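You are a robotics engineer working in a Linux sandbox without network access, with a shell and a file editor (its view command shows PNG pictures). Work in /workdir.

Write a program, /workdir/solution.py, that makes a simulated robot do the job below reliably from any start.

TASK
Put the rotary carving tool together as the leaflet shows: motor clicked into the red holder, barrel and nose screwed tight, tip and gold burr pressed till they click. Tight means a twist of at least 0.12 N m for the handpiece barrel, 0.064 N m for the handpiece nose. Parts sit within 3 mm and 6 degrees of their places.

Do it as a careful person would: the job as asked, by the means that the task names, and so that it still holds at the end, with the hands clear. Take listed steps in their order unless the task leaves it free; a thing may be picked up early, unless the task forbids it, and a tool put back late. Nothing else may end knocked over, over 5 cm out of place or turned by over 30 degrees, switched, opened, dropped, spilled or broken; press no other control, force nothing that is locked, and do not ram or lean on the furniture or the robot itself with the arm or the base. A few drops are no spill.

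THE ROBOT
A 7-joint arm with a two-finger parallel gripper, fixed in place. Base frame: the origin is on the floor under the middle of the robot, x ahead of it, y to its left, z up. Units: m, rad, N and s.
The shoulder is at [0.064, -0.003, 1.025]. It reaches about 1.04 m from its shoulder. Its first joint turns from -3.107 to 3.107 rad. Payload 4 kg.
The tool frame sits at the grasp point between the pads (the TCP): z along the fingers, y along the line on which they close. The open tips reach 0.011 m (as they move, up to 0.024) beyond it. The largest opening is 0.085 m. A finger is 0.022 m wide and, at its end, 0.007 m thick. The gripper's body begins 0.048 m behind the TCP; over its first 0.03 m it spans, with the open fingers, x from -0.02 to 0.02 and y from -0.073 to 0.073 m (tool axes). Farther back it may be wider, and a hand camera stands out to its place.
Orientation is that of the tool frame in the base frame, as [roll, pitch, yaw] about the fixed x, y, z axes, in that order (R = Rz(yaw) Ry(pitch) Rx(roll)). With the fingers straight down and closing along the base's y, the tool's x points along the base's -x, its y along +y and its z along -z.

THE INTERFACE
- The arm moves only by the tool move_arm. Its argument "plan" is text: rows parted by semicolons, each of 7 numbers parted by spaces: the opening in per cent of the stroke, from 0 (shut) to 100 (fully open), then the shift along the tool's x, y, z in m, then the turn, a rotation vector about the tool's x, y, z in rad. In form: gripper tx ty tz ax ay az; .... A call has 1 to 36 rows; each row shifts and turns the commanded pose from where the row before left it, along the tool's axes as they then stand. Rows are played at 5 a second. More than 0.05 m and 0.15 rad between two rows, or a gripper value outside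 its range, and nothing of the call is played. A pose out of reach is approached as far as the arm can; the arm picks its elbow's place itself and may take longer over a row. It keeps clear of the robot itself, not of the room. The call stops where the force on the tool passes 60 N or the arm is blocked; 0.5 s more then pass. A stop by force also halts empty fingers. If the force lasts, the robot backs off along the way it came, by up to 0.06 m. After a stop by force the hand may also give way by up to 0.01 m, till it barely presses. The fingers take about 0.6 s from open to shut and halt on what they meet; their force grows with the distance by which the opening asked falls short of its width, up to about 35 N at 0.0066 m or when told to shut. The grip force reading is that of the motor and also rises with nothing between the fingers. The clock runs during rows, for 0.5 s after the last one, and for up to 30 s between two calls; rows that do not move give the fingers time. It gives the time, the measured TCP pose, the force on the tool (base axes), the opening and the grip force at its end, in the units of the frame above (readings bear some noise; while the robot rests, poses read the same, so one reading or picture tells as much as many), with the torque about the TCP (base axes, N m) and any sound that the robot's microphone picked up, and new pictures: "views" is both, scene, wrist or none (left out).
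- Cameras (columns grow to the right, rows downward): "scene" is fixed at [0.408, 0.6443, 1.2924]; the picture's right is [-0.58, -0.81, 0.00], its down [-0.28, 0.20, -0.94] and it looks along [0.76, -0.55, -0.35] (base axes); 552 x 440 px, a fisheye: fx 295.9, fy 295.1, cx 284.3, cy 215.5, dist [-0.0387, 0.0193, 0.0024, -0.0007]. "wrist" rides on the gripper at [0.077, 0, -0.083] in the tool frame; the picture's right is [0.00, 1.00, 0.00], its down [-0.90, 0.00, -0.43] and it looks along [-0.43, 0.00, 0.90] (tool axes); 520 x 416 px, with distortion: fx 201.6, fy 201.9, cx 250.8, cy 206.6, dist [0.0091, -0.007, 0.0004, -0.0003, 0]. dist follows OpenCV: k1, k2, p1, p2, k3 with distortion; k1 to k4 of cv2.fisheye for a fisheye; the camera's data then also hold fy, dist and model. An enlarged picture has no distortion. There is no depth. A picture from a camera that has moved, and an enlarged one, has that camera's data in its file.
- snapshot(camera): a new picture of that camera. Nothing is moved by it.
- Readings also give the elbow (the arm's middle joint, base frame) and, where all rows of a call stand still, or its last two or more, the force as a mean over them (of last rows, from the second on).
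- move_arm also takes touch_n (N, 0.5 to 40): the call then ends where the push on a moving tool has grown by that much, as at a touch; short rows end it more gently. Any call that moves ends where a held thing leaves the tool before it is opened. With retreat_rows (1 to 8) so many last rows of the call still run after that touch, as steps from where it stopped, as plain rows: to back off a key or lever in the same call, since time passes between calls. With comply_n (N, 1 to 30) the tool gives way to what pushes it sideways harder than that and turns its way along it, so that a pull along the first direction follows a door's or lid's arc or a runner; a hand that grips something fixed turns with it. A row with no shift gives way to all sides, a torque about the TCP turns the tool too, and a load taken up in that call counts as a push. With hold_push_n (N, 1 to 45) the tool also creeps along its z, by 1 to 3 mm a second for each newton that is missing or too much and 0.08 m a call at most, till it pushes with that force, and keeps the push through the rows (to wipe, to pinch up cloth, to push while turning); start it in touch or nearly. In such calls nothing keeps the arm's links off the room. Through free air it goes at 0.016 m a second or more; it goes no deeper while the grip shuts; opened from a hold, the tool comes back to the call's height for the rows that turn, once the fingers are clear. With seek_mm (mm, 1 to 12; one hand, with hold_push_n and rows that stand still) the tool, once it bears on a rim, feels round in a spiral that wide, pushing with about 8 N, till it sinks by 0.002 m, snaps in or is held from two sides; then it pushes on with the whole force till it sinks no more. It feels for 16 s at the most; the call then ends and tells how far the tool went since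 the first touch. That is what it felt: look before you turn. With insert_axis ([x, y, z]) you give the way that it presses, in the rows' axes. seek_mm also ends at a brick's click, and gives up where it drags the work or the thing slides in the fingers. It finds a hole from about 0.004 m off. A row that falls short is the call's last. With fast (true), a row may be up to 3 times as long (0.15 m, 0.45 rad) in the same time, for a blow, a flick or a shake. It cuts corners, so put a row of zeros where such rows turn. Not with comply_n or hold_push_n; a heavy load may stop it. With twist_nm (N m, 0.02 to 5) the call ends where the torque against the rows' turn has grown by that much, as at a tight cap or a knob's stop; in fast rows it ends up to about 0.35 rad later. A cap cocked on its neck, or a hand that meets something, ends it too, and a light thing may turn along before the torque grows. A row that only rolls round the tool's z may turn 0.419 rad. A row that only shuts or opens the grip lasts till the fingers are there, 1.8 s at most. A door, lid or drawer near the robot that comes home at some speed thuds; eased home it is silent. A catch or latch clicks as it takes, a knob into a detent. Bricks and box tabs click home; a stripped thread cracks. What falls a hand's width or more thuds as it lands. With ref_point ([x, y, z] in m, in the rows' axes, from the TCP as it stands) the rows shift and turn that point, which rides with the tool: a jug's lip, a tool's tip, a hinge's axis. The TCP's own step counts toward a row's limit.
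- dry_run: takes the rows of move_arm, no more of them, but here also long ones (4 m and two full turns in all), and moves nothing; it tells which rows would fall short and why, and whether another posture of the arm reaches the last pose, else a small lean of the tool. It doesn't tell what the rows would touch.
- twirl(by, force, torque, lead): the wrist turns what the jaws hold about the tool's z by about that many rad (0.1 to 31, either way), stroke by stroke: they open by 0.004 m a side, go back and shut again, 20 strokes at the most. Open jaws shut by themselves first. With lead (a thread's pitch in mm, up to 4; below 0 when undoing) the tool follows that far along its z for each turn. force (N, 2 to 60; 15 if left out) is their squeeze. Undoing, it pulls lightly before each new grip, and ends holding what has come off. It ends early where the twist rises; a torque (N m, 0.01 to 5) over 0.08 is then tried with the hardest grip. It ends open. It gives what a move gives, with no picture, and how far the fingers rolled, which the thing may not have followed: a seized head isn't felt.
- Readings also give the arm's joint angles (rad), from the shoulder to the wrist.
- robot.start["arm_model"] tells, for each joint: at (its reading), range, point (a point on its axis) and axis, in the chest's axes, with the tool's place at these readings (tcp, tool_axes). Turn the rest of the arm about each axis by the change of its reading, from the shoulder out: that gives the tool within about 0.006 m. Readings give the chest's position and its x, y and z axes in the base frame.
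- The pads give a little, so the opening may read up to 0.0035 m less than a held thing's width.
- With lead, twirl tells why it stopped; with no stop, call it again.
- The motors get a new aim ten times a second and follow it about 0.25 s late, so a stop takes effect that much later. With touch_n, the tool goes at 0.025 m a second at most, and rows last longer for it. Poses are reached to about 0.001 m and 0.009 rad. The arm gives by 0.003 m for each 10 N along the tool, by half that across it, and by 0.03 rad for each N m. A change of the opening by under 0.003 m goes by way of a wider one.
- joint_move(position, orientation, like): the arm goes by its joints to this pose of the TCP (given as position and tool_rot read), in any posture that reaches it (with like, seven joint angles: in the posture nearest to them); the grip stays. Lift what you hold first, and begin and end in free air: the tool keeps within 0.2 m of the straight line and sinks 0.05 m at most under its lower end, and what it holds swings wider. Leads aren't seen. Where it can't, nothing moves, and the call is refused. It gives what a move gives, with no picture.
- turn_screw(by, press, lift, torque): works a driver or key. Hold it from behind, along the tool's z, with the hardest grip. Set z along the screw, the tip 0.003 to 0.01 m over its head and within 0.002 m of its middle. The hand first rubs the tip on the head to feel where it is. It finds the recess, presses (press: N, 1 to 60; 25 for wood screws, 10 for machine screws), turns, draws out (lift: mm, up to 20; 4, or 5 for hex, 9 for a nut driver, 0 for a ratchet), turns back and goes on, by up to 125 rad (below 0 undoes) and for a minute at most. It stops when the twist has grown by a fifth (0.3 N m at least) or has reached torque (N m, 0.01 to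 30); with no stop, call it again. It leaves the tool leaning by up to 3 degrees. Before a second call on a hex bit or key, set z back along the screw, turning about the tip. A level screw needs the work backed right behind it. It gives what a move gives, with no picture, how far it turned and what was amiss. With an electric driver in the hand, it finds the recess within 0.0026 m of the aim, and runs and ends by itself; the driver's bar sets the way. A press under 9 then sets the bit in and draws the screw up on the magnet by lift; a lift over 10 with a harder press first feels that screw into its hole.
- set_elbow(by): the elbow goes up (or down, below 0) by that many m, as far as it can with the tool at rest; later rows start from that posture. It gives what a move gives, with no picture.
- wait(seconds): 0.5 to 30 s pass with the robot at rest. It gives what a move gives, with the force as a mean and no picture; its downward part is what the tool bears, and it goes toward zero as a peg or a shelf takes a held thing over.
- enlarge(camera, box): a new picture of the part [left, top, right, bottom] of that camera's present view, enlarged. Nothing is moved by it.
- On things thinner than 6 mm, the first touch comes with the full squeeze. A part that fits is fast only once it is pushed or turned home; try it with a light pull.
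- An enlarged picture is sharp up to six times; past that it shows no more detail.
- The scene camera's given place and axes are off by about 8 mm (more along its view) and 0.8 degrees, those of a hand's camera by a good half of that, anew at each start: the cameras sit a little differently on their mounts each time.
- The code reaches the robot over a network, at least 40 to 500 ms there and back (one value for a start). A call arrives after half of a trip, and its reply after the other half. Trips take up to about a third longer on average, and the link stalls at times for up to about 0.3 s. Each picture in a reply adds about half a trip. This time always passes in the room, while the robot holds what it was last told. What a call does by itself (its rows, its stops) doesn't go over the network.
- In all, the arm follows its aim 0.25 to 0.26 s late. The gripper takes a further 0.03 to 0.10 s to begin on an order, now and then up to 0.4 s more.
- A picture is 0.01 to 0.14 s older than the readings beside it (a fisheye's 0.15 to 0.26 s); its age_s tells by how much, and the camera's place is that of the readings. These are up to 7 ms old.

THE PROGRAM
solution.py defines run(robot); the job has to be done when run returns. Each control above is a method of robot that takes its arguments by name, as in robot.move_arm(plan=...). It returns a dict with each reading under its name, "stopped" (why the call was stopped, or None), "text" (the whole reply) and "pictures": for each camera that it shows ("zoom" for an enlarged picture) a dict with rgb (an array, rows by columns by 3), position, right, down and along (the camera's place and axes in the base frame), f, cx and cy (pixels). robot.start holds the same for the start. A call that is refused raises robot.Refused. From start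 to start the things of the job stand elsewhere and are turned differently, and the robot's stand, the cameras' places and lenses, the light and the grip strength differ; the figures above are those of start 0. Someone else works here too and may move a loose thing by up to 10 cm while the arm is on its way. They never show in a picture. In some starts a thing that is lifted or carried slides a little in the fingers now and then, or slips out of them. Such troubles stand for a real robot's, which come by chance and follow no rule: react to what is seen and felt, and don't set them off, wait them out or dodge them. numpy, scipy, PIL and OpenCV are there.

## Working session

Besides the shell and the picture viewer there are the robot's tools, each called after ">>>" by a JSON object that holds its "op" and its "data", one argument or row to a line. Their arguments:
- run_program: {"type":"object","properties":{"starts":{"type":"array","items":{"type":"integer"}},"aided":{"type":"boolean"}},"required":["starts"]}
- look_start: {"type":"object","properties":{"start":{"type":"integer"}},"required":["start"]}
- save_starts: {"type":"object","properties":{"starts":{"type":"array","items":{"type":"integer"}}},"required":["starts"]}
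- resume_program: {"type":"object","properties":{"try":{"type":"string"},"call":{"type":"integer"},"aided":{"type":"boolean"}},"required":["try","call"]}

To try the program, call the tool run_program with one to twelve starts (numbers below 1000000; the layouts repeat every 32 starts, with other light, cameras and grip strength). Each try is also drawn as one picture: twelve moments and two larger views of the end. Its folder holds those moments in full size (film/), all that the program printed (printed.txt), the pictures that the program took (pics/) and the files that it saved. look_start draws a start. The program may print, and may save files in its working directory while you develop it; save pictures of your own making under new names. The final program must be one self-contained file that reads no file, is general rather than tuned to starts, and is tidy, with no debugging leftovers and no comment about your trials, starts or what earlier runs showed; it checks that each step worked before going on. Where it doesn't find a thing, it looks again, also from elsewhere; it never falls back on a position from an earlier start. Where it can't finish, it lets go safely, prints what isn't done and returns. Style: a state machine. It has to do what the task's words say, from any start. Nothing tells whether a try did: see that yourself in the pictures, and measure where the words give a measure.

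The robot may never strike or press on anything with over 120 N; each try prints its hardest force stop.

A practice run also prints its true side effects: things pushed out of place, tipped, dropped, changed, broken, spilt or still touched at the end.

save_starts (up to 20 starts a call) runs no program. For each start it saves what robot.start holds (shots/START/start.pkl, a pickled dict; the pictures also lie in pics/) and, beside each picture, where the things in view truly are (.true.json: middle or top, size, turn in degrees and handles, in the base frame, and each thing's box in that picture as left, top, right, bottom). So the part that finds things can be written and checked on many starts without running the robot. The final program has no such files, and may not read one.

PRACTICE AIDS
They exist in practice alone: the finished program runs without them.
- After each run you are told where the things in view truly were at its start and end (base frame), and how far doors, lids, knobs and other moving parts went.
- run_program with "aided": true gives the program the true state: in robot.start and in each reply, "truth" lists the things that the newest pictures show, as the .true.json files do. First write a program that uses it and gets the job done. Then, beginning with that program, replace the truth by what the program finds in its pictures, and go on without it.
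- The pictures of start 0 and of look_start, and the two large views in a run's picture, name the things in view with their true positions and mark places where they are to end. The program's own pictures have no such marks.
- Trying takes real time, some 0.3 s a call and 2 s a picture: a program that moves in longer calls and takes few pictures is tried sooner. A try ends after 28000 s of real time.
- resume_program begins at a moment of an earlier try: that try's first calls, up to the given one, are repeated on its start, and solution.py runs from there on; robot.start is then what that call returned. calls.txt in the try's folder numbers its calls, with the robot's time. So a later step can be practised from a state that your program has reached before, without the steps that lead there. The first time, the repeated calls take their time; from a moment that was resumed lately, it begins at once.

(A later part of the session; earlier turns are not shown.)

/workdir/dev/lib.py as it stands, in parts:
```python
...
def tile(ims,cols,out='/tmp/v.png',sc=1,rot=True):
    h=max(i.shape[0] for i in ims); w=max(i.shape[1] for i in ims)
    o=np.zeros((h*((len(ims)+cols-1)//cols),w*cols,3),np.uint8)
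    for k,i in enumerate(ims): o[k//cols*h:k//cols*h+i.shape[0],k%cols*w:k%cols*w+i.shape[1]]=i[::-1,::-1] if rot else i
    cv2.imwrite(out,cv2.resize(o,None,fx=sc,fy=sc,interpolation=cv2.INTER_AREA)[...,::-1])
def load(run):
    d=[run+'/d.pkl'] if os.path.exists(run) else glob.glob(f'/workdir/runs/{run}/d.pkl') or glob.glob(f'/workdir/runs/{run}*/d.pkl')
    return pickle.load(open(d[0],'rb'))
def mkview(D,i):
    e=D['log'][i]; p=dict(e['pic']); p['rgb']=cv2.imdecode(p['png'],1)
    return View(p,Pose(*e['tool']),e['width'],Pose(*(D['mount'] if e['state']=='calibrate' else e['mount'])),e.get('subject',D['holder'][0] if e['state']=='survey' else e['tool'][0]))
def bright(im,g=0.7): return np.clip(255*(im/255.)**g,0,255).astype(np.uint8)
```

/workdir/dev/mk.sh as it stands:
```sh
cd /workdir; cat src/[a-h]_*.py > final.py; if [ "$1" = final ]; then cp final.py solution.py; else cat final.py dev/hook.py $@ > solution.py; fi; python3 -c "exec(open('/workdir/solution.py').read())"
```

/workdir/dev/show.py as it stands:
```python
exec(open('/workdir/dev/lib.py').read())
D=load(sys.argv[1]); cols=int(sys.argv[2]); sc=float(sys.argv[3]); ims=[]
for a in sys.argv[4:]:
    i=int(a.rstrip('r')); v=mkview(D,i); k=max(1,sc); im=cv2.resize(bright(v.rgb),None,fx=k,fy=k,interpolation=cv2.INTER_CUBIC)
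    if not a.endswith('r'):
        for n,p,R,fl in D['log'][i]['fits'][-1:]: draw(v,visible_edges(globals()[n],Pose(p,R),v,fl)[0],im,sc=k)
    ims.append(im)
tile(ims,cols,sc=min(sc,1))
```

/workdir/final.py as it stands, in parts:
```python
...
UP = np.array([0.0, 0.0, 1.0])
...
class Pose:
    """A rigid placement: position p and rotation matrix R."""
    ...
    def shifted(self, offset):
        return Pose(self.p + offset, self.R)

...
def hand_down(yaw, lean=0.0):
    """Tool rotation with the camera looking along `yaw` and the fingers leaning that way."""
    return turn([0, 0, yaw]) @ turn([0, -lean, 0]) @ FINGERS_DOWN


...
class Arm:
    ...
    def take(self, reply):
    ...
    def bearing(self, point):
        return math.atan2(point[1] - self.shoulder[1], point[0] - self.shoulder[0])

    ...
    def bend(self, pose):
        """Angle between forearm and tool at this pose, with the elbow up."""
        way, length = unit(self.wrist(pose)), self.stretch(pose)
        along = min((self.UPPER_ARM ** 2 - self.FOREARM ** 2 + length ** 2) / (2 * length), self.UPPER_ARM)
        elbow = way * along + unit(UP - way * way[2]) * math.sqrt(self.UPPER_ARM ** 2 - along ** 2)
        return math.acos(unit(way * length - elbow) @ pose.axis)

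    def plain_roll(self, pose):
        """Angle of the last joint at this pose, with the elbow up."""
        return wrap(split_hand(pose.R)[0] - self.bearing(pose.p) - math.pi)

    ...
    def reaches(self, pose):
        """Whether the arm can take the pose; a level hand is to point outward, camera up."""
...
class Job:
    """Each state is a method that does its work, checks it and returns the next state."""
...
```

```bash
cd /workdir && grep -A70 -m1 "^RECOVER coupling" runs/027_start19/log.txt | cut -c1-210 | sed -E 's/ +/ /g'; grep -h "update cpu" runs/027_*/log.txt | awk '{printf $3" "}'; grep -E "seen motor|fit" runs/027_start22/log.txt | cut -c1-170| sed -E 's/ +/ /g'
```

```text
RECOVER coupling t=243 tool [560.7 169. 834.2] j [ 1.25 1.03 1.25 1.79 -0.9 0.78 -2.37] elb 1.24 w 0.0242 table 0.7402
SURVEY coupling t=245 tool [560.2 168.1 833.9] j [ 1.25 1.02 1.25 1.79 -0.9 0.78 -2.37] elb 1.24 w 0.0283 table 0.7402
 update cpu 220
 seen coupling [558.82 211.1 746.6 ] LIES [-0.56 -0.32 0.23 -0.21 -0.2 ] err [-0.38 -0.14 0.6 ] tilt 90
 seen spindle [853.59 -9.33 751.2 ] False [ 0.33 0.26 -0.23] err [-1.41 -0.33 0.7 ] tilt 0
 seen barrel [772.46 -27.22 740.2 ] False [0.5] err [-0.54 -0.22 0.2 ] tilt 0
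 seen lock ring [546.67 82.15 740.2 ] False [0.46 0.22] err [-0.33 0.15 -0.3 ] tilt 0
 seen nose [ 569.83 -130.66 740.2 ] False [0.56 0.25 0.2 ] err [-0.17 -0.66 0.2 ] tilt 0
 seen tip [864.84 -8.41 747.75] LIES [-0.29 -0.28 -0.25 0.23 0.23] err [ 348.78 -146.63 2.75] tilt 0
 seen gold burr [851.57 -89.16 744.2 ] False [0.53 0.53] err [-1.43 -0.16 0.2 ] tilt 0
 leaflet [1013.76 -17.17 740.2 ] [1.011, -0.013, 0.873] block [852.2 -49.19 740.2 ] [0.854, -0.049, 0.75]
APPROACH coupling t=258 tool [ 673.8 -17.7 1049.8] j [ 0.44 0.85 1.27 0.97 -0.87 1.63 -2.75] elb 1.30 w 0.0849 table 0.7402
 fit 28 COUPLING moved(tool) [-0.33 -0.52 -0. ] tilt [-12.86 55.84] rel holder [-120.61 231.73 6.4 ] score 0.62 | true err [-0.06 0.66 0.6 ] tilt 90 dyaw 0.4
GRASP coupling t=301 tool [555.8 228.1 867.3] j [ 0.49 0.72 0.12 1.4 -0.09 1.02 1.44] elb 1.34 w 0.0289 table 0.7402 stance [ 6. -0. 19.08] lean 0.00
 play 24 {'touch_n': 4} went [ 0. 0.2 -97.6] F [-0.03 0.02 0.2 ] w 0.0289 
 fit 29 COUPLING moved(tool) [-0. -0. -0.] tilt [-12.85 55.84] rel holder [-120.61 231.73 6.4 ] score 0.05 | true err [56.94 16.65 0.6 ] tilt 90 dyaw 1.4
SURVEY coupling t=308 tool [555.8 228.3 769.6] j [ 0.49 0.86 0.11 1.48 -0.12 0.81 1.47] elb 1.30 w 0.0289 table 0.7402
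 update cpu 171
 seen coupling [502.1 193.72 746.6 ] LIES [-0.54 -0.37 -0.37 -0.24 0.21] err [-0.02 -1.51 0.6 ] tilt 90
 seen spindle [ 664.96 -268.13 748.65] LIES [-0.22 0.2 ] err [-151.62 -258.86 -42.82] tilt 0
 seen barrel [772.87 -27.33 740.2 ] False [0.47] err [-0.13 -0.33 0.2 ] tilt 0
 seen lock ring [546.72 82.16 740.2 ] False [0.49 0.21] err [-0.28 0.16 -0.3 ] tilt 0
 seen nose [ 569.64 -130.54 740.2 ] False [0.5 0.34] err [-0.36 -0.54 0.2 ] tilt 0
 seen tip [521.11 138.26 740.2 ] False [0.52 0.28] err [ 0.11 -0.74 0.2 ] tilt 0
 seen gold burr [850.86 -87.53 744.2 ] False [0.37 0.37 0.33 0.26] err [-2.14 1.47 0.2 ] tilt 0
 leaflet [1016.21 -18.32 740.2 ] [1.011, -0.013, 0.873] block [852.5 -49.57 740.2 ] [0.854, -0.049, 0.75]
APPROACH coupling t=330 tool [ 675. -23.5 1050. ] j [ 0.21 0.79 0.88 0.85 -0.73 1.66 -1.84] elb 1.32 w 0.0850 table 0.7402
 fit 32 COUPLING moved(tool) [-0.01 -0.46 0. ] tilt [-12.09 56.01] rel holder [-177.94 214.67 6.4 ] score 0.55 | true err [-0.26 -0.38 0.6 ] tilt 90 dyaw 0.8
GRASP coupling t=371 tool [499. 209.3 868.6] j [ 0.43 0.6 -0.01 1.63 0.01 0.9 1.34] elb 1.37 w 0.0286 table 0.7402 stance [ 6. 0. 19.08] lean 0.00
 play 24 {'touch_n': 4} went [ 0.6 0.3 -99.1] F [-0.17 -0.05 -0.09] w 0.0286 
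 fit 33 COUPLING moved(tool) [ 0.16 -0.26 0. ] tilt [-12.15 56. ] rel holder [-178.03 214.81 6.39] score 0.59 | true err [-0.36 -0.24 0.6 ] tilt 90 dyaw 0.8
 fit 34 COUPLING moved(tool) [ 0.07 0.42 -0. ] tilt [-12.29 55.97] rel holder [-177.55 214.39 6.4 ] score 0.55 | true err [ 0.1 -0.66 -0.39] tilt 90 dyaw 0.4
CARRY coupling t=382 tool [498.6 210.2 765.8] j [ 0.43 0.78 -0.02 1.71 0.03 0.65 1.32] elb 1.33 w 0.0119 table 0.7402
 fold True [ 661.33 -25.06 1060.2 ] axis [ 0.96 0.28 -0. ] j [-0.63 0.68 -0.37 2.26 0.64 -1.24 0.05] 
ALIGN coupling t=401 tool [661.2 -24.2 860.6] j [-0.56 1.26 -0.26 2.14 0.74 -1.59 0.35] elb 1.15 w 0.0119 table 0.7402
 fit 35 COUPLING moved(tool) [ 0.01 0.03 -0.21] tilt [-0.34 0.2 ] rel holder [ -0.06 0.84 104.39] score 0.61 | true err [-0.32 0.05 -0.4 ] tilt 180 dyaw 17.5
 fit 35 COUPLING moved(tool) [ 0.08 0.02 -0.29] tilt [-0.38 0.18] rel holder [ -0.14 0.82 104.47] score 0.62 | true err [-0.41 0.03 -0.33] tilt 180 dyaw 17.5
 HELD 35 coupling moved [0.01 0.03 0.03] turned [-0. 0.15 -0.27] score 0.61 true slide [0.41 0.12 0.3 ] tilt 180
INSERT coupling t=414 tool [660.8 -24.5 849.7] j [-0.56 1.29 -0.26 2.13 0.74 -1.59 0.35] elb 1.14 w 0.0119 table 0.7402
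 play 9 {'hold_push_n': 6} went [ 0.8 -0.6 -13.1] F [ 0.22 -0.27 2.45] w 0.0119 foot [ 0.38 -0.05 -0.55] 
RELEASE coupling t=417 tool [661.6 -25.1 836.6] j [-0.56 1.33 -0.25 2.1 0.76 -1.61 0.37] elb 1.13 w 0.0119 table 0.7402
 play 6 {'hold_push_n': 1} went [0. 0. 0.2] F [ 0.44 -0.68 2.39] w 0.0119 foot [ 0.21 -0.03 -0.55] 
INSPECT coupling t=422 tool [660.9 -25. 849.4] j [-0.56 1.29 -0.26 2.13 0.74 -1.59 0.36] elb 1.14 w 0.0288 table 0.7402
 fold True [ 679.79 -19.82 1060.2 ] axis [ 0. 0. -1.] j [-0. 0.83 0.12 0.55 -0.09 1.77 0.3 ] 
VERIFY coupling t=438 tool [679.9 -17.6 863.5] j [ 0.01 0.89 0.1 1.06 -0.08 1.2 0.32] elb 1.29 w 0.0599 table 0.7402
 fit 36 COUPLING moved(tool) [ 0.38 0.12 -0.22] tilt [-0.01 0.11] rel holder [ 0. -0.02 81.42] score 0.64 | true err [-0.21 0.17 0.63] tilt 180 dyaw -21.0
 STACK coupling [ 0. -0.02 0.42] score 0.64 fast True
APPROACH spindle t=438 tool [679.9 -17.6 863.5] j [ 0.01 0.89 0.1 1.06 -0.08 1.2 0.32] elb 1.29 w 0.0599 table 0.7402
 fit 37 SPINDLE moved(tool) [-0.16 -0.44 -0. ] tilt [57.17 1.4 ] rel holder [ -13.78 -254.63 8.44] score 0.17 | true err [-150.58 -264.51 -42.82] tilt 0 dyaw -27.5
SURVEY spindle t=446 tool [ 710. -267.6 868.1] j [-0.37 1.18 0.13 0.42 -0.12 1.55 0.43] elb 1.18 w 0.0225 table 0.7402
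 update cpu 142
 seen spindle [853.46 -8.96 751.2 ] False [ 0.27 -0.2 ] err [-1.54 0.04 0.7 ] tilt 0
 seen barrel [772.51 -26.89 740.2 ] False [0.49] err [-0.49 0.11 0.2 ] tilt 0
 seen lock ring [546.29 81.99 740.2 ] False [0.47] err [-0.71 -0.01 -0.3 ] tilt 0
 seen nose [ 569.34 -130.71 740.2 ] False [0.49 0.27 0.26] err [-0.66 -0.71 0.2 ] tilt 0
 seen tip [519.85 138.36 740.2 ] False [0.52] err [-1.15 -0.64 0.2 ] tilt 0
 seen gold burr [851.33 -88.89 744.2 ] False [0.49 0.49 0.48] err [-1.67 0.11 0.2 ] tilt 0
 leaflet [1013.76 -17.17 740.2 ] [1.011, -0.013, 0.873] block [851.96 -48.92 740.2 ] [0.854, -0.049, 0.75]
APPROACH spindle t=470 tool [ 676.3 -15.4 1049.7] j [-0.15 0.71 -0.41 0.87 0.37 1.49 2.38] elb 1.34 w 0.0851 table 0.7402
 fit 40 SPINDLE moved(tool) [ 0.02 -0.02 0.01] tilt [-0.22 -0.23] rel holder [174.88 10.89 11. ] score 0.55 | true err [-0.48 -0.09 0.7 ] tilt 0 dyaw -29.0
GRASP spindle t=509 tool [851.5 -10.7 868. ] j [-0.16 1.18 -0.21 0.5 -0.08 1.17 0.76] elb 1.18 w 0.0236 table 0.7402 stance [-1.6 -1.17 21.65] lean 0.40
 play 15 {'touch_n': 4} went [ 1.6 -0.8 -50.9] F [ 0.34 -0.16 0.04] w 0.0236 
 fit 41 SPINDLE moved(tool) [-0.04 -0. -0.02] tilt [-0.27 -0.21] rel holder [174.84 10.86 11. ] score 0.54 | true err [-0.55 -0.1 0.7 ] tilt 0 dyaw -29.0
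 fit 42 SPINDLE moved(tool) [ 0.1 -0.46 0.04] tilt [-0.11 -0.39] rel holder [174.33 11.14 11. ] score 0.50 | true err [ 0.06 0.06 -0.29] tilt 0 dyaw -28.0
CARRY spindle t=518 tool [852.5 -10.1 814. ] j [-0.17 1.23 -0.21 0.57 -0.08 1.05 0.79] elb 1.16 w 0.0070 table 0.7402
ALIGN spindle t=526 tool [678.5 -20.8 915.9] j [-0.33 0.68 -0.26 1.42 -0.15 0.78 0.87] elb 1.35 w 0.0070 table 0.7402
 fit 44 SPINDLE moved(tool) [-0.02 0.11 -0.01] tilt [ 0.05 -0.1 ] rel holder [ 0.2 0.06 112.89] score 0.48 | true err [ 0.02 -0.83 0.6 ] tilt 0 dyaw -28.0
 fit 44 SPINDLE moved(tool) [-0.02 0.11 0. ] tilt [ 0.04 -0.11] rel holder [ 0.2 0.06 112.88] score 0.48 | true err [ 0.02 -0.84 0.58] tilt 0 dyaw -28.0
 fit 44 SPINDLE moved(tool) [-0.22 0.13 0.93] tilt [0.43 0.15] rel holder [ -0.72 -0.63 111.77] score 0.49 | true err [-0.64 -1.35 -0.53] tilt 0 dyaw -28.0
 HELD 44 spindle moved [-0.02 0.11 -0.01] turned [-0.01 -0.01 -0.05] score 0.48 true slide [ 0.19 -0.6 0.73] tilt 0
INSERT spindle t=532 tool [678.5 -20.5 906.6] j [-0.33 0.69 -0.26 1.43 -0.15 0.76 0.87] elb 1.35 w 0.0070 table 0.7402
33 32 28 85 156 187 220 171 142 96 152 266 298 272 280 270 142 230 221 191  seen motor [768.88 49.25 740.71] False [0.52 0.52] err [-0.12 -0.75 1.21] tilt 0
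 fit 11 KEYED_MOTOR moved(tool) [-0.17 -0.22 0.01] tilt [0. 0.] rel holder [89.07 70.02 -0. ] score 0.59 | true err [-0.1 0.17 0.77] tilt 0 dyaw 0.6
 fit 12 KEYED_MOTOR moved(tool) [ 0.07 -0.07 -0.01] tilt [0. 0.] rel holder [88.97 70.01 -0. ] score 0.44 | true err [-0.2 0.16 0.77] tilt 0 dyaw 0.6
 fit 13 KEYED_MOTOR moved(tool) [-0.05 0.07 0. ] tilt [-0.05 -0.08] rel holder [89.17 70.84 0. ] score 0.60 | true err [-0.02 0.94 0.77] tilt 0 dyaw 1.4
 seen motor [ 565.43 -274.66 753.88] LIES [-0.36 -0.36 -0.33 -0.33 -0.32] err [-218.09 -952.68 740.08] tilt 90
 fit 16 KEYED_MOTOR moved(tool) [ 0.16 -0.29 -0.06] tilt [57.3 -0.61] rel holder [-108.24 -262.51 13.62] score 0.14 | true err [-211.91 -959.78 740.08] tilt 90 d
 seen motor None None [-0.2] ([0.823, 0.677, 0.014], 90)
 seen motor [444.97 121.21 753.88] LIES [-0.41 -0.26] err [-380.28 -595.23 740.08] tilt 90
 fit 21 KEYED_MOTOR moved(tool) [ 0.21 0.19 -0.07] tilt [ 0.06 -57.3 ] rel holder [-243.43 152.31 13.61] score 0.15 | true err [-386.55 -584.04 740.08] tilt 90
 seen motor [ 696.98 -272.91 753.88] LIES [-0.26 -0.22 -0.17] err [-165.49 -951.47 740.08] tilt 90
 fit 24 KEYED_MOTOR moved(tool) [-0.04 0.06 0.01] tilt [-57.3 -0.19] rel holder [ 16.61 -264.18 13.61] score 0.18 | true err [-166.05 -961.16 740.08] tilt 90
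 seen motor [445.7 65.77 753.88] LIES [-0.22 -0.21] err [-378.46 -571.75 740.08] tilt 90
 fit 27 KEYED_MOTOR moved(tool) [-0.09 0.21 0.03] tilt [ 0.49 57.3 ] rel holder [-242.69 76.52 13.61] score 0.14 | true err [-385.53 -580.84 740.08] tilt 90 d
 seen motor [ 626.63 -273.85 753.88] LIES [-0.28 -0.25] err [-156.91 -952.45 740.08] tilt 90
 fit 30 KEYED_MOTOR moved(tool) [ 0.52 0.74 -0.01] tilt [57.3 -0.22] rel holder [ -38.35 -262.75 13.63] score 0.15 | true err [-142.01 -959.76 740.08] tilt 90 d
 seen motor [ 537.27 -274.43 753.88] LIES [-0.34 -0.23 -0.22 -0.21 -0.21] err [-325.22 -951.96 740.08] tilt 90
 fit 33 KEYED_MOTOR moved(tool) [ 0.06 0.18 -0.02] tilt [-57.29 -0.75] rel holder [-137.23 -261. 13.61] score 0.14 | true err [-319.89 -958.37 740.08] tilt 90
 seen motor None None [] ([0.823, 0.677, 0.014], 90)
 seen motor [445.68 114.81 753.88] LIES [-0.24 -0.21 -0.21 -0.2 ] err [-380.16 -601.59 740.08] tilt 90
 fit 38 KEYED_MOTOR moved(tool) [-0.26 0.06 0.08] tilt [ 0.39 -57.3 ] rel holder [-243.95 141.03 13.61] score 0.16 | true err [-386.85 -595.32 740.08] tilt 90
```

```bash
cd /workdir && grep -A22 -m1 "^RECOVER barrel" runs/027_start11/log.txt | grep -v seen | cut -c1-210 | sed -E 's/ +/ /g'; python3 dev/show.py 027_start19 3 1 28r 33r 34 35 36r 26r 2>&1 | tail -1; python3 - <<'E'
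exec(open('/workdir/dev/lib.py').read())
D=load('027_start19'); L=D['log']
ids=[i for i,e in enumerate(L) if e['part']=='coupling' and e['state']!='survey']; print(ids)
tile([bright(mkview(D,i).rgb) for i in (ids[1],28,32,33,35,36)],3)
E
```

```text
RECOVER barrel t=459 tool [517.7 195.1 890.4] j [ 0.01 0.64 -0.46 1.58 0.13 0.94 1.86] elb 1.37 w 0.0341 table 0.7400
SURVEY barrel t=460 tool [517.7 195. 890.3] j [ 0.01 0.64 -0.46 1.58 0.13 0.94 1.86] elb 1.37 w 0.0372 table 0.7400
 update cpu 85
 leaflet [931.17 18.19 739.96] [0.93, 0.023, 0.873] block [763.24 2.78 739.96] [0.764, 0.003, 0.75]
APPROACH barrel t=485 tool [ 673. 34.2 1051. ] j [-0.05 0.71 -0.38 0.87 0.36 1.5 2.3 ] elb 1.34 w 0.0851 table 0.7400
 fit 47 BARREL moved(tool) [-0.12 0.02 0. ] tilt [-29.83 48.55] rel holder [-170.2 189.31 14.71] score 0.54 | true err [ 0.22 -0.27 0.16] tilt 96 dyaw -11.4
GRASP barrel t=521 tool [489.1 252.9 867.6] j [ 0.34 0.66 -0.32 1.58 0.24 0.95 1.4 ] elb 1.36 w 0.0378 table 0.7400 stance [ 5.03 0. 15.11] lean 0.00
 play 24 {'touch_n': 4} went [ 0. -0.9 -97.3] F [-0.01 0.02 0.14] w 0.0378 
 fit 48 BARREL moved(tool) [ 0.07 0.08 -0. ] tilt [-29.85 48.54] rel holder [-170.17 189.41 14.71] score 0.52 | true err [ 0.25 -0.18 0.16] tilt 96 dyaw -0.9
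 fit 49 BARREL moved(tool) [-0.16 0.05 0. ] tilt [-29.74 48.61] rel holder [-169.7 189.52 14.7 ] score 0.50 | true err [ 0.77 -0.04 0.16] tilt 96 dyaw 1.6
CARRY barrel t=533 tool [489.4 253. 765.7] j [ 0.36 0.82 -0.27 1.65 0.3 0.71 1.34] elb 1.32 w 0.0211 table 0.7400
 fold False [ 671.42 17.61 1059.96] axis [0.54 0.84 0.1 ] j [ 0.33 0.49 -0.36 1.2 0.17 1.49 1.47] 
SET_DOWN barrel t=539 tool [ 490.3 254.6 1061. ] j [ 0.33 0.49 -0.36 1.2 0.17 1.49 1.47] elb 1.40 w 0.0211 table 0.7400
 play 15 {'hold_push_n': 3} went [ 0.3 0.1 -18.7] F [ 0.14 -0.03 -0.57] w 0.0211 foot [-151.91 28.51 -53.6 ] 
 play 6 {'hold_push_n': 1} went [ 0. 0.1 -2.6] F [ 0.13 0.04 -0.7 ] w 0.0211 foot [-151.91 28.61 -56.2 ] 
MAKE_ROOM barrel t=553 tool [510.7 94.2 768.7] j [ 0.07 0.75 -0.21 1.79 0.26 0.63 1.59] elb 1.33 w 0.0381 table 0.7400
APPROACH barrel t=553 tool [510.7 94.2 768.7] j [ 0.07 0.75 -0.21 1.79 0.26 0.63 1.59] elb 1.33 w 0.0381 table 0.7400
 fit 50 BARREL moved(tool) [ 0.06 -0. 0. ] tilt [-26.39 50.51] rel holder [-148.28 31.07 14.7 ] score 0.56 | true err [0.58 0.3 0.16] tilt 96 dyaw 18.5
[23, 24, 25, 28, 29, 32, 33, 34, 35, 36]
```

View /tmp/v.png

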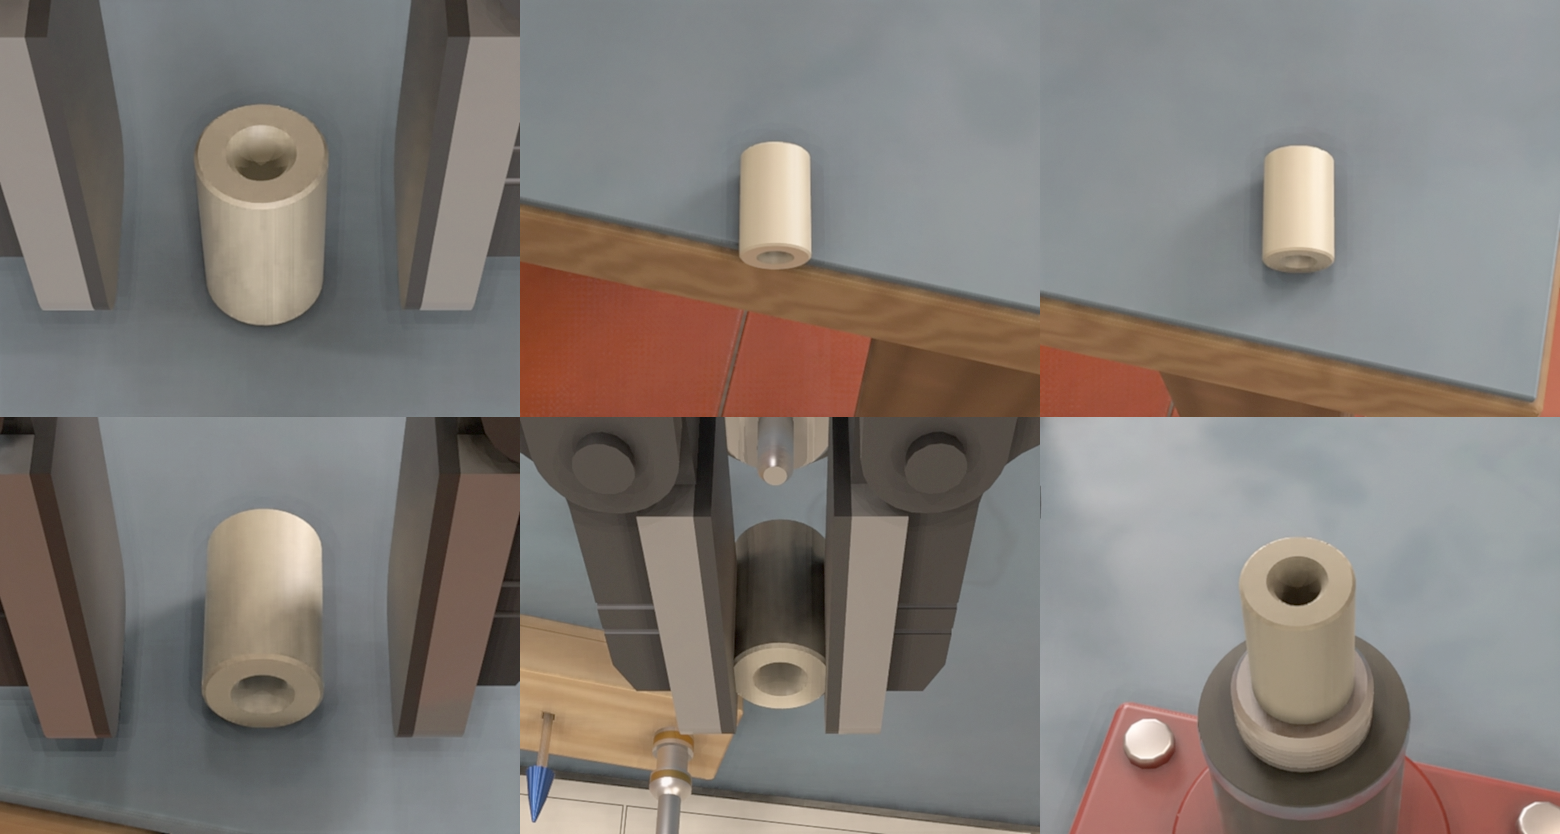

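```bash
cd /workdir && cat > /tmp/r.py <<'E'
def run(robot):
    job = NOW['job'] = Job(robot); arm = job.arm
    def jm(goal):
        posture = [0.7, 0, 2.2, 0, -1.5, 0] if goal.lies else [0.6, 0, 1.2, 0, 1.35, arm.plain_roll(goal)]
        try:
            arm.take(robot.joint_move(position=goal.p.tolist(), orientation=Rotation.from_matrix(goal.R).as_euler('xyz').tolist(), like=[arm.bearing(goal.p), *posture])); return str(np.array(arm.reply['joint angles']))
        except robot.Refused as e: return 'refused ' + str(e)[:200]
    for p0, y0 in (([0.49, 0.254, 1.06], 2.1), ([0.51, 0.09, 1.06], -0.7)):
        for head, L in ((1.0, 1.67), (0.5, 1.67), (0, 1.67), (-0.8, 1.67), (1.0, 1.3), (-1.0, 1.1)):
            jm(Pose(p0, hand_down(y0)))
            g = Pose([0.671, 0.018, 1.06], hand_down(head + math.pi, -L)); r = jm(g)
            if 'ref' not in r: r += robot.dry_run(plan='100 %f %f %f 0 0 0' % tuple(g.R.T @ -UP * (0.21 if L > 1.5 else 0.26)))['text'][:150]
            print(y0, head, L, arm.reaches(g), 'bend %.2f' % arm.bend(g.shifted(-UP * 0.21)), r)
E
sh dev/mk.sh /tmp/r.py
```

```text
(no output)
```

>>> {"op": "run_program", "data": {
  "starts": [11]
}}

```text
start 11: the program ran to its end; ended at 91 s after 28 calls; force stops 0; side effects: none; picture: runs/028_start11/film.png
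truly, at the start (base frame, m): drive coupling middle [0.587, 0.039, 0.75], turned -41.0 degrees; collet spindle middle [0.762, 0.043, 0.789], turned -86.0 degrees; ribbed lock ring middle [0.53, -0.061, 0.755], turned -63.0 degrees; handpiece motor middle [0.61, 0.101, 0.779], turned 53.0 degrees; handpiece barrel middle [0.517, 0.194, 0.764], turned 172.0 degrees; handpiece nose middle [0.581, 0.193, 0.765], turned -69.0 degrees; nose tip middle [0.636, 0.019, 0.745], turned 111.0 degrees; black plug middle [0.75, -0.44, 0.747], turned -90.0 degrees; burr block middle [0.764, 0.003, 0.75], turned -86.0 degrees; blue plug middle [0.836, -0.31, 0.747], turned -90.0 degrees
truly, at the end (base frame, m): drive coupling middle [0.587, 0.039, 0.75], turned -41.0 degrees; collet spindle middle [0.762, 0.043, 0.789], turned -86.0 degrees; ribbed lock ring middle [0.53, -0.061, 0.755], turned -63.0 degrees; handpiece motor middle [0.61, 0.101, 0.779], turned 53.0 degrees; handpiece barrel middle [0.517, 0.194, 0.764], turned 172.0 degrees; handpiece nose middle [0.581, 0.193, 0.765], turned -69.0 degrees; nose tip middle [0.636, 0.019, 0.745], turned 111.0 degrees; gold ball burr middle [0.767, -0.037, 0.77], turned -86.0 degrees; blue taper burr middle [0.764, 0.003, 0.771], turned -86.0 degrees; burr block middle [0.764, 0.003, 0.75], turned -86.0 degrees; carving tool leaflet middle [0.93, 0.023, 0.873], turned -92.0 degrees
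2.1 1.0 1.67 True bend 1.64 refused it found no way there; nothing moved
2.1 0.5 1.67 True bend 1.76 refused it found no way there; nothing moved
2.1 0 1.67 True bend 2.02 refused it found no way there; nothing moved
2.1 -0.8 1.67 True bend 1.63 refused it found no way there; nothing moved
2.1 1.0 1.3 True bend 1.29 [-0.15  0.73  0.54  1.61  1.51 -1.62 -0.88]every row is in reach
2.1 -1.0 1.1 False bend 1.14 [-0.04  0.92 -1.09  1.43 -1.38 -1.89  1.05]every row is in reach
-0.7 1.0 1.67 True bend 1.64 refused it found no way there; nothing moved
-0.7 0.5 1.67 True bend 1.76 refused it found no way there; nothing moved
-0.7 0 1.67 True bend 2.02 refused it found no way there; nothing moved
-0.7 -0.8 1.67 True bend 1.63 refused it found no way there; nothing moved
-0.7 1.0 1.3 True bend 1.29 [-0.16  0.73  0.53  1.61  1.51 -1.61 -0.88]every row is in reach
-0.7 -1.0 1.1 False bend 1.14 [-0.04  0.92 -1.09  1.43 -1.38 -1.89  1.05]every row is in reach
```

```bash
cd /workdir && ls && wc -l src/*.py && cat dev/mk.sh && cat src/a_geom.py src/b_shapes.py
```

```text
dev
final.py
pics
runs
shots
solution.py
src
start0
  120 src/a_geom.py
  271 src/b_shapes.py
  175 src/c_view.py
  150 src/d_arm.py
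   61 src/e_eye.py
  174 src/f_find.py
  197 src/g_scene.py
  429 src/h_job.py
 1577 total
cd /workdir; cat src/[a-h]_*.py > final.py; if [ "$1" = final ]; then cp final.py solution.py; else cat final.py dev/hook.py $@ > solution.py; fi; python3 -c "exec(open('/workdir/solution.py').read())"
"""Assemble the rotary carving tool in its red holder, in the order of the leaflet.

Every part is known by its turned profile.  The profile's edges are matched to enlarged
pictures of the hand camera, which is first calibrated on the holder.  A state machine
then takes each part through look, grasp, carry, insert, fasten and verify.
Units are m, rad and N; the profiles are written in mm.
"""
import collections
import math
from dataclasses import dataclass

import cv2
import numpy as np
from scipy.spatial.transform import Rotation

MM = 0.001
UP = np.array([0.0, 0.0, 1.0])


# ---------------------------------------------------------------- geometry

def turn(vector):
    """Rotation matrix of a rotation vector."""
    return cv2.Rodrigues(np.asarray(vector, float))[0]


def turn_vector(matrix):
    return Rotation.from_matrix(matrix).as_rotvec()


def unit(vector):
    return vector / (np.linalg.norm(vector, axis=-1, keepdims=True) + 1e-12)


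def wrap(angle, period=2 * math.pi):
    return (angle + period / 2) % period - period / 2


def swing(source, goal):
    """Shortest rotation vector that takes one unit vector to another."""
    axis = np.cross(source, goal)
    return unit(axis) * math.atan2(np.linalg.norm(axis), source @ goal)


def grid(*axes):
    return np.stack(np.meshgrid(*axes, indexing='ij'), -1).reshape(-1, len(axes))


def span(half, step):
    count = int(round(half / step))
    return np.arange(-count, count + 1) * step


class Pose:
    """A rigid placement: position p and rotation matrix R."""

    def __init__(self, p, R=None):
        self.p = np.array(p, float)
        self.R = np.eye(3) if R is None else np.array(R, float)

    def __mul__(self, other):
        return Pose(self.apply(other.p), self.R @ other.R)

    def inverse(self):
        return Pose(-self.R.T @ self.p, self.R.T)

    def apply(self, points):
        return np.asarray(points, float) @ self.R.T + self.p

    def local(self, points):
        return (np.asarray(points, float) - self.p) @ self.R

    def shifted(self, offset):
        return Pose(self.p + offset, self.R)

    def turned(self, vector, pivot=None):
        Q = turn(vector)
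        pivot = self.p if pivot is None else pivot
        return Pose(pivot + Q @ (self.p - pivot), Q @ self.R)

    @property
    def axis(self):
        return self.R[:, 2]

    @property
    def tilt(self):
        return math.acos(np.clip(self.R[2, 2], -1, 1))

    @property
    def yaw(self):
        return math.atan2(self.R[1, 0], self.R[0, 0])

    @property
    def lies(self):
        """Whether the z axis is far from the vertical."""
        return abs(self.R[2, 2]) < 0.8

    @property
    def heading(self):
        """The way that the z axis points if it lies."""
        return math.atan2(self.R[1, 2], self.R[0, 2]) if self.lies else 0.0


def upright(point, yaw=0.0):
    return Pose(point, turn([0, 0, yaw]))


FINGERS_DOWN = np.diag([-1.0, 1.0, -1.0])


def hand_down(yaw, lean=0.0):
    """Tool rotation with the camera looking along `yaw` and the fingers leaning that way."""
    return turn([0, 0, yaw]) @ turn([0, -lean, 0]) @ FINGERS_DOWN


def split_hand(R):
    """Inverse of hand_down for any lean: (yaw, lean vector in the base frame)."""
    lean = swing(-UP, R[:, 2])
    flat = turn(-lean) @ R @ FINGERS_DOWN
    return math.atan2(flat[1, 0], flat[0, 0]), lean


# ---------------------------------------------------------------- shapes

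def circle_edge(centre, radius, count):
    angle = (np.arange(count) + 0.5) * 2 * math.pi / count
    out = np.stack([np.cos(angle), np.sin(angle), 0 * angle], 1)
    return centre + radius * out, np.cross(UP, out)


def line_edge(start, end, count):
    part = (np.arange(count)[:, None] + 0.7) / (count + 0.4)
    return start + (end - start) * part, np.tile(unit(end - start), (count, 1))


def hexagon(radius, height, phase):
    angle = phase + np.arange(7) * math.pi / 3
    return np.stack([radius * np.cos(angle), radius * np.sin(angle), 0 * angle + height], 1)


class Shape:
    """A solid of revolution about its z axis, with the foot at z = 0.

    profile: (radius, height) of the outline from the foot up; rims: (radius, height) of
    the circles that show as edges; marks: (colour, radius, height) of tell-tale bands;
    bore: radius of a hole that can be seen through.
    """

    def __init__(self, profile, rims, marks=(), bore=-1.0):
        self.bore = bore * MM
        self.profile = np.array(profile, float) * MM
        self.rims = np.array(rims, float).reshape(-1, 2) * MM
        self.marks = [(colour, r * MM, z * MM) for colour, r, z in marks]
        self.height = self.profile[-1, 1]
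        self.radius = self.profile[:, 0].max()
        self.middle = UP * self.height / 2

    def radius_at(self, heights):
        levels = self.profile[:, 1] + np.arange(len(self.profile)) * 1e-9
        return np.interp(heights, levels, self.profile[:, 0], left=0, right=0)

    def fallen(self):
        """Its pose at rest on its side, with its middle over the origin and its top toward +x."""
        heights = np.linspace(0, self.height, 200)
        balance = np.average(heights, weights=self.radius_at(heights) ** 2)
        pitches = span(0.25, 0.001)[:, None]
        radii, levels = self.profile.T
        lifts = (radii * np.cos(pitches) - (levels - balance) * np.sin(pitches)).max(1)
        R = turn([0, math.pi / 2 - pitches[lifts.argmin(), 0], 0])
        return Pose([-(R @ self.middle)[0], 0, lifts.min() - balance * R[2, 2]], R)

    def hides(self, points, eye, margin=-0.15 * MM):
        """Which of the points (own frame) the solid hides from the eye."""
        way = unit(eye - points)
        nearest = -((points - self.middle) * way).sum(1)
        reach = math.hypot(self.radius, self.height / 2) + MM
        steps = np.maximum(nearest[:, None] + span(reach, MM), 0.8 * MM)
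        ray = points[:, None] + way[:, None] * steps[..., None]
        radius, out = self.radius_at(ray[..., 2]), np.hypot(ray[..., 0], ray[..., 1])
        return ((out < radius + margin) & (out > self.bore - margin) & (radius > 0)).any(1)

    def contours(self, eye, gap):
        """The lines along which the side turns away from the eye."""
        away, bearing = math.hypot(eye[0], eye[1]), math.atan2(eye[1], eye[0])
        found = []
        for (r0, z0), (r1, z1) in zip(self.profile[:-1], self.profile[1:]):
            if z1 - z0 < 1.5 * MM:
                continue
            cosine = (r0 + (r1 - r0) / (z1 - z0) * (eye[2] - z0)) / max(away, 1e-6)
            if abs(cosine) > 0.95:
                continue
            count = max(1, round((z1 - z0) * away / np.linalg.norm(eye) / gap))
            for angle in (bearing + math.acos(cosine), bearing - math.acos(cosine)):
                out = np.array([math.cos(angle), math.sin(angle), 0])
                found.append(line_edge(r0 * out + z0 * UP, r1 * out + z1 * UP, count))
        return found

    def extras(self, eye, gap):
        return []

    def surface(self):
        heights = np.linspace(0.1 * MM, self.height - 0.1 * MM, 2 + round(self.height / (5 * MM)))
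        return np.concatenate([circle_edge(z * UP, self.radius_at(z), 12)[0] for z in heights])

    def edges(self, eye):
        """Points and tangents (own frame) of all edges that the eye can see."""
        gap = float(np.clip(math.sqrt(self.radius * self.height) / 16, 0.7 * MM, 1.8 * MM))
        found = self.contours(eye, gap) + self.extras(eye, gap)
        found += [circle_edge(z * UP, r, max(18, round(5.5 * r / gap))) for r, z in self.rims]
        points, tangents = (np.concatenate(column) for column in zip(*found))
        seen = ~self.hides(points, eye)
        return points[seen], tangents[seen]


class KeyedMotor(Shape):
    """The motor with the edges of its hexagonal foot; a flat faces along its x."""

    def contours(self, eye, gap):
        return [(points, tangents) for points, tangents in super().contours(eye, gap)
                if points[0, 2] > 20 * MM]

    def extras(self, eye, gap):
        corners = hexagon(13.72 * MM, 1.8 * MM, math.pi / 6)
        facing = [(eye - a) @ (a + b) > 0 for a, b in zip(corners[:-1], corners[1:])]
        found = []
        for k in range(6):
            if facing[k]:
                found.append(line_edge(corners[k], corners[k + 1], 10))
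            if facing[k] or facing[k - 1]:
                found.append(line_edge(corners[k], corners[k] + UP * 17 * MM, 10))
        return found


class BallBurr(Shape):
    BALL, RADIUS = 47 * MM, 4.97 * MM

    def extras(self, eye, gap):
        points, tangents = circle_edge(np.zeros(3), self.RADIUS, 30)
        facing = turn(swing(UP, unit(eye - self.BALL * UP)))
        return [(points @ facing.T + self.BALL * UP, tangents @ facing.T)]


class Holder(Shape):
    """The red holder; its x is the plate's long side and faces a flat of the socket."""

    def contours(self, eye, gap):
        return []

    def extras(self, eye, gap):
        corners = hexagon(14.25 * MM, self.height, math.pi / 6)
        socket = [line_edge(a, b, 9) for a, b in zip(corners[:-1], corners[1:])]
        bolts = [circle_edge(np.array([x, y, 14.75]) * MM, 4.35 * MM, 14)
                 for x in (-38, 38) for y in (-22, 22)]
        return socket + bolts


class Panel:
    """A thing that is known by one rectangular face: a corner and two sides, in mm."""

    def __init__(self, corner, side, other):
        self.corner, self.side, self.other = (np.array(v, float) * MM for v in (corner, side, other))
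        self.height = self.corner[2] + self.other[2]

    def edges(self, eye):
        corners = [self.corner + a * self.side + b * self.other
                   for a, b in ((0, 0), (1, 0), (1, 1), (0, 1), (0, 0))]
        found = [line_edge(a, b, 40) for a, b in zip(corners[:-1], corners[1:])]
        return tuple(np.concatenate(column) for column in zip(*found))

    def surface(self):
        shares = grid(np.linspace(0, 1, 29), np.linspace(0, 1, 15))
        return self.corner + shares @ [self.side, self.other]


HOLDER = Holder([(22.4, 0), (22.4, 33)], [(22.4, 33)])
PLATE = Panel((-46, -30, 14), (92, 0, 0), (0, 60, 0))
BLOCK = Panel((-58, -22, 20), (116, 0, 0), (0, 44, 0))
BLOCK_PITCH = 40 * MM       # from the middle hole to the outer ones
LEAFLET = Panel((0, -210, 2), (0, 420, 0), (190, 0, 262))

MOTOR_FORM = ([(11.8, 0), (11.8, 1.4), (12.6, 20), (13.7, 20), (13.7, 58), (13.9, 58), (13.9, 62),
               (9, 62), (9, 68.2), (8.2, 69), (2.5, 69), (2.5, 78), (1.6, 79)],
              [(13.9, 58.1), (13.85, 61.8), (8.95, 62), (8.25, 69), (2.5, 69.1), (1.65, 79)],
              [('dark', 13.7, 28), ('dark', 13.7, 40), ('dark', 13.7, 52)])
MOTOR = Shape(*MOTOR_FORM)
KEYED_MOTOR = KeyedMotor(*MOTOR_FORM)
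COUPLING = Shape([(6.4, 0), (6.4, 19.6), (6, 20)], [(6.35, 0.4), (6.37, 19.6), (3.3, 20)],
                 [('cream', 4.8, 20), ('cream', 6.4, 15)])
SPINDLE = Shape([(2.5, 0), (2.5, 9), (6.5, 9), (6.5, 15), (5, 15), (5, 24), (6.6, 24),
                 (6.6, 29), (3.55, 32.3), (3.55, 76.5), (3.2, 77)],
                [(6.6, 10.3), (6.55, 13.7), (6.6, 25.4), (6.6, 28.3), (3.2, 76.9), (2.45, 77)],
                [('gold', 6.5, 12), ('gold', 6.5, 26.8)])
BARREL = Shape([(13.8, 0), (13.8, 9.4), (10.6, 10), (10.6, 39.7), (8.95, 40.5), (8.95, 47.3), (8.2, 48)],
               [(13.8, 0.5), (13.75, 9.3), (10.6, 10.2), (10.5, 39.8), (8.2, 48), (6.95, 48)],
               [('dark', 13.8, 5), ('light', 10.6, 22), ('light', 10.6, 32)])
RING = Shape([(13.5, 0), (13.5, 28), (12.9, 29)], [(13.45, 0.7), (12.95, 28.9), (11.4, 29), (11.05, 0.35)],
             [('dark', 13.5, 8), ('dark', 13.5, 16), ('dark', 13.5, 24)], bore=11.05)
NOSE = Shape([(12.8, 0), (12.8, 8.5), (10.4, 15.5), (7.65, 46), (5, 46), (5, 50)],
             [(12.8, 0.1), (7.55, 46), (5, 50), (3.9, 50)],
             [('dark', 12.8, 5), ('dark', 9.9, 22), ('dark', 8.4, 38)])
TIP = Shape([(7.55, 0), (7.55, 8), (5.6, 10)], [(7.6, 0.15), (7.6, 8), (5.6, 10), (3.95, 10)])
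BURR = BallBurr([(0.9, 0), (1.45, 0.6), (1.45, 42.2), (3.2, 43.2), (4.4, 44.6), (4.9, 46), (5, 47),
                 (4.9, 48), (4.4, 49.4), (3.2, 50.8), (0.1, 52)], [(1.45, 0.6)],
                [('gold', 4.6, 49), ('gold', 3.2, 50.8)])
TAPER_BURR = Shape([(4.5, 0), (4.5, 58)], [])


@dataclass(eq=False)
class Part:
    """One step of the leaflet.  Heights are those of the part's foot above the table."""

    name: str
    shape: Shape
    fastening: str          # 'slide', 'click' or 'screw'
    seat: float             # height when it is home
    entry: float            # height at which it first comes near what is built
    play: float             # how far above the seat it rests before it is pressed or screwed
    grip: float             # the fingertips' height above the foot
    hold: float             # how far from the foot it can be pinched
    width: float            # between the fingers
    stored: float = 0.0     # height at which it stands ready
    sunk: float = -1.0      # how much of it is hidden when it is home
    torque: float = 0.0

    @property
    def keyed(self):
        """The shape with the edges that tell how it is turned."""
        return KEYED_MOTOR if self.shape is MOTOR else self.shape


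PARTS = [
    Part('motor', MOTOR, 'click', 0.012, 0.033, 0.004, 0.029, 0.056, 0.0276, sunk=0.022),
    Part('coupling', COUPLING, 'slide', 0.081, 0.091, 0.0, 0.005, 0.017, 0.0127),
    Part('spindle', SPINDLE, 'slide', 0.0925, 0.101, 0.0, 0.036, 0.070, 0.0070, stored=0.011, sunk=0.009),
    Part('barrel', BARREL, 'screw', 0.074, 0.1695, 0.0032, 0.029, 0.038, 0.0214, torque=0.18),
    Part('lock ring', RING, 'slide', 0.0845, 0.1695, 0.0, 0.018, 0.026, 0.0272),
    Part('nose', NOSE, 'screw', 0.114, 0.1695, 0.0034, 0.003, 0.009, 0.0257, torque=0.10),
    Part('tip', TIP, 'click', 0.160, 0.1695, 0.001, 0.002, 0.008, 0.0150),
    Part('gold burr', BURR, 'click', 0.149, 0.170, 0.003, 0.035, 0.048, 0.0100, stored=0.004, sunk=0.024),
]


def stack_height(parts):
    """Height over the table of the holder with these parts in it."""
    return max([HOLDER.height] + [part.seat + part.shape.height for part in parts])


# ---------------------------------------------------------------- the hand's own shape

STROKE = 0.085
PAD_HALF = 0.011            # half the width of a pad
PAD_PIVOT = 5 * MM          # back from the fingertips; here the pads cross the part's axis


def finger_reach(width):
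    """How far the fingertips stand beyond the TCP at this opening."""
    return math.sqrt(0.0571 ** 2 - (width / 2 - 0.0049) ** 2) - 0.0328


def hand_boxes(width):
    """Boxes (low corner, high corner; tool frame) of the fingers and the palm."""
    tip, inner = finger_reach(width), width / 2
    finger = [((-PAD_HALF, inner, tip - 0.038), (PAD_HALF, inner + 0.0075, tip)),
              ((-0.008, inner + 0.007, tip - 0.038), (0.008, inner + 0.016, tip - 0.003)),
              ((-0.014, inner + 0.001, tip - 0.056), (0.014, inner + 0.030, tip - 0.035)),
              ((-0.020, 0.006 + inner / 2, -0.078), (0.020, 0.050 + 0.55 * inner, tip - 0.046))]
    boxes = []
    for (x0, y0, z0), (x1, y1, z1) in finger:
        boxes += [((x0, y0, z0), (x1, y1, z1)), ((x0, -y1, z0), (x1, -y0, z1))]
    return np.array(boxes + [((-0.020, -0.045, -0.078), (0.020, 0.045, -0.048))])


WRIST_BOXES = np.array([((-0.062, -0.048, -0.150), (0.045, 0.048, -0.075)),
                        ((-0.050, -0.050, -0.360), (0.050, 0.050, -0.150)),
                        ((0.040, -0.022, -0.125), (0.102, 0.022, -0.070)),
                        ((0.040, -0.048, -0.180), (0.078, 0.048, -0.135))])


def boxes_hide(boxes, points, eye):
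    """Which points lie behind one of the boxes as seen from the eye (all in one frame)."""
    way = points - eye
    way = np.where(np.abs(way) < 1e-9, 1e-9, way)[:, None, None]
    ends = (boxes[None] - eye) / way
    enter, leave = ends.min(2).max(2), ends.max(2).min(2)
    return ((enter < leave) & (enter < 1) & (leave > 0)).any(1)


def box_distance(boxes, points):
    """Distance from each point to the nearest box."""
    outside = np.maximum(boxes[None, :, 0] - points[:, None], points[:, None] - boxes[None, :, 1])
    return np.linalg.norm(np.maximum(outside, 0), axis=2).min(1)
```

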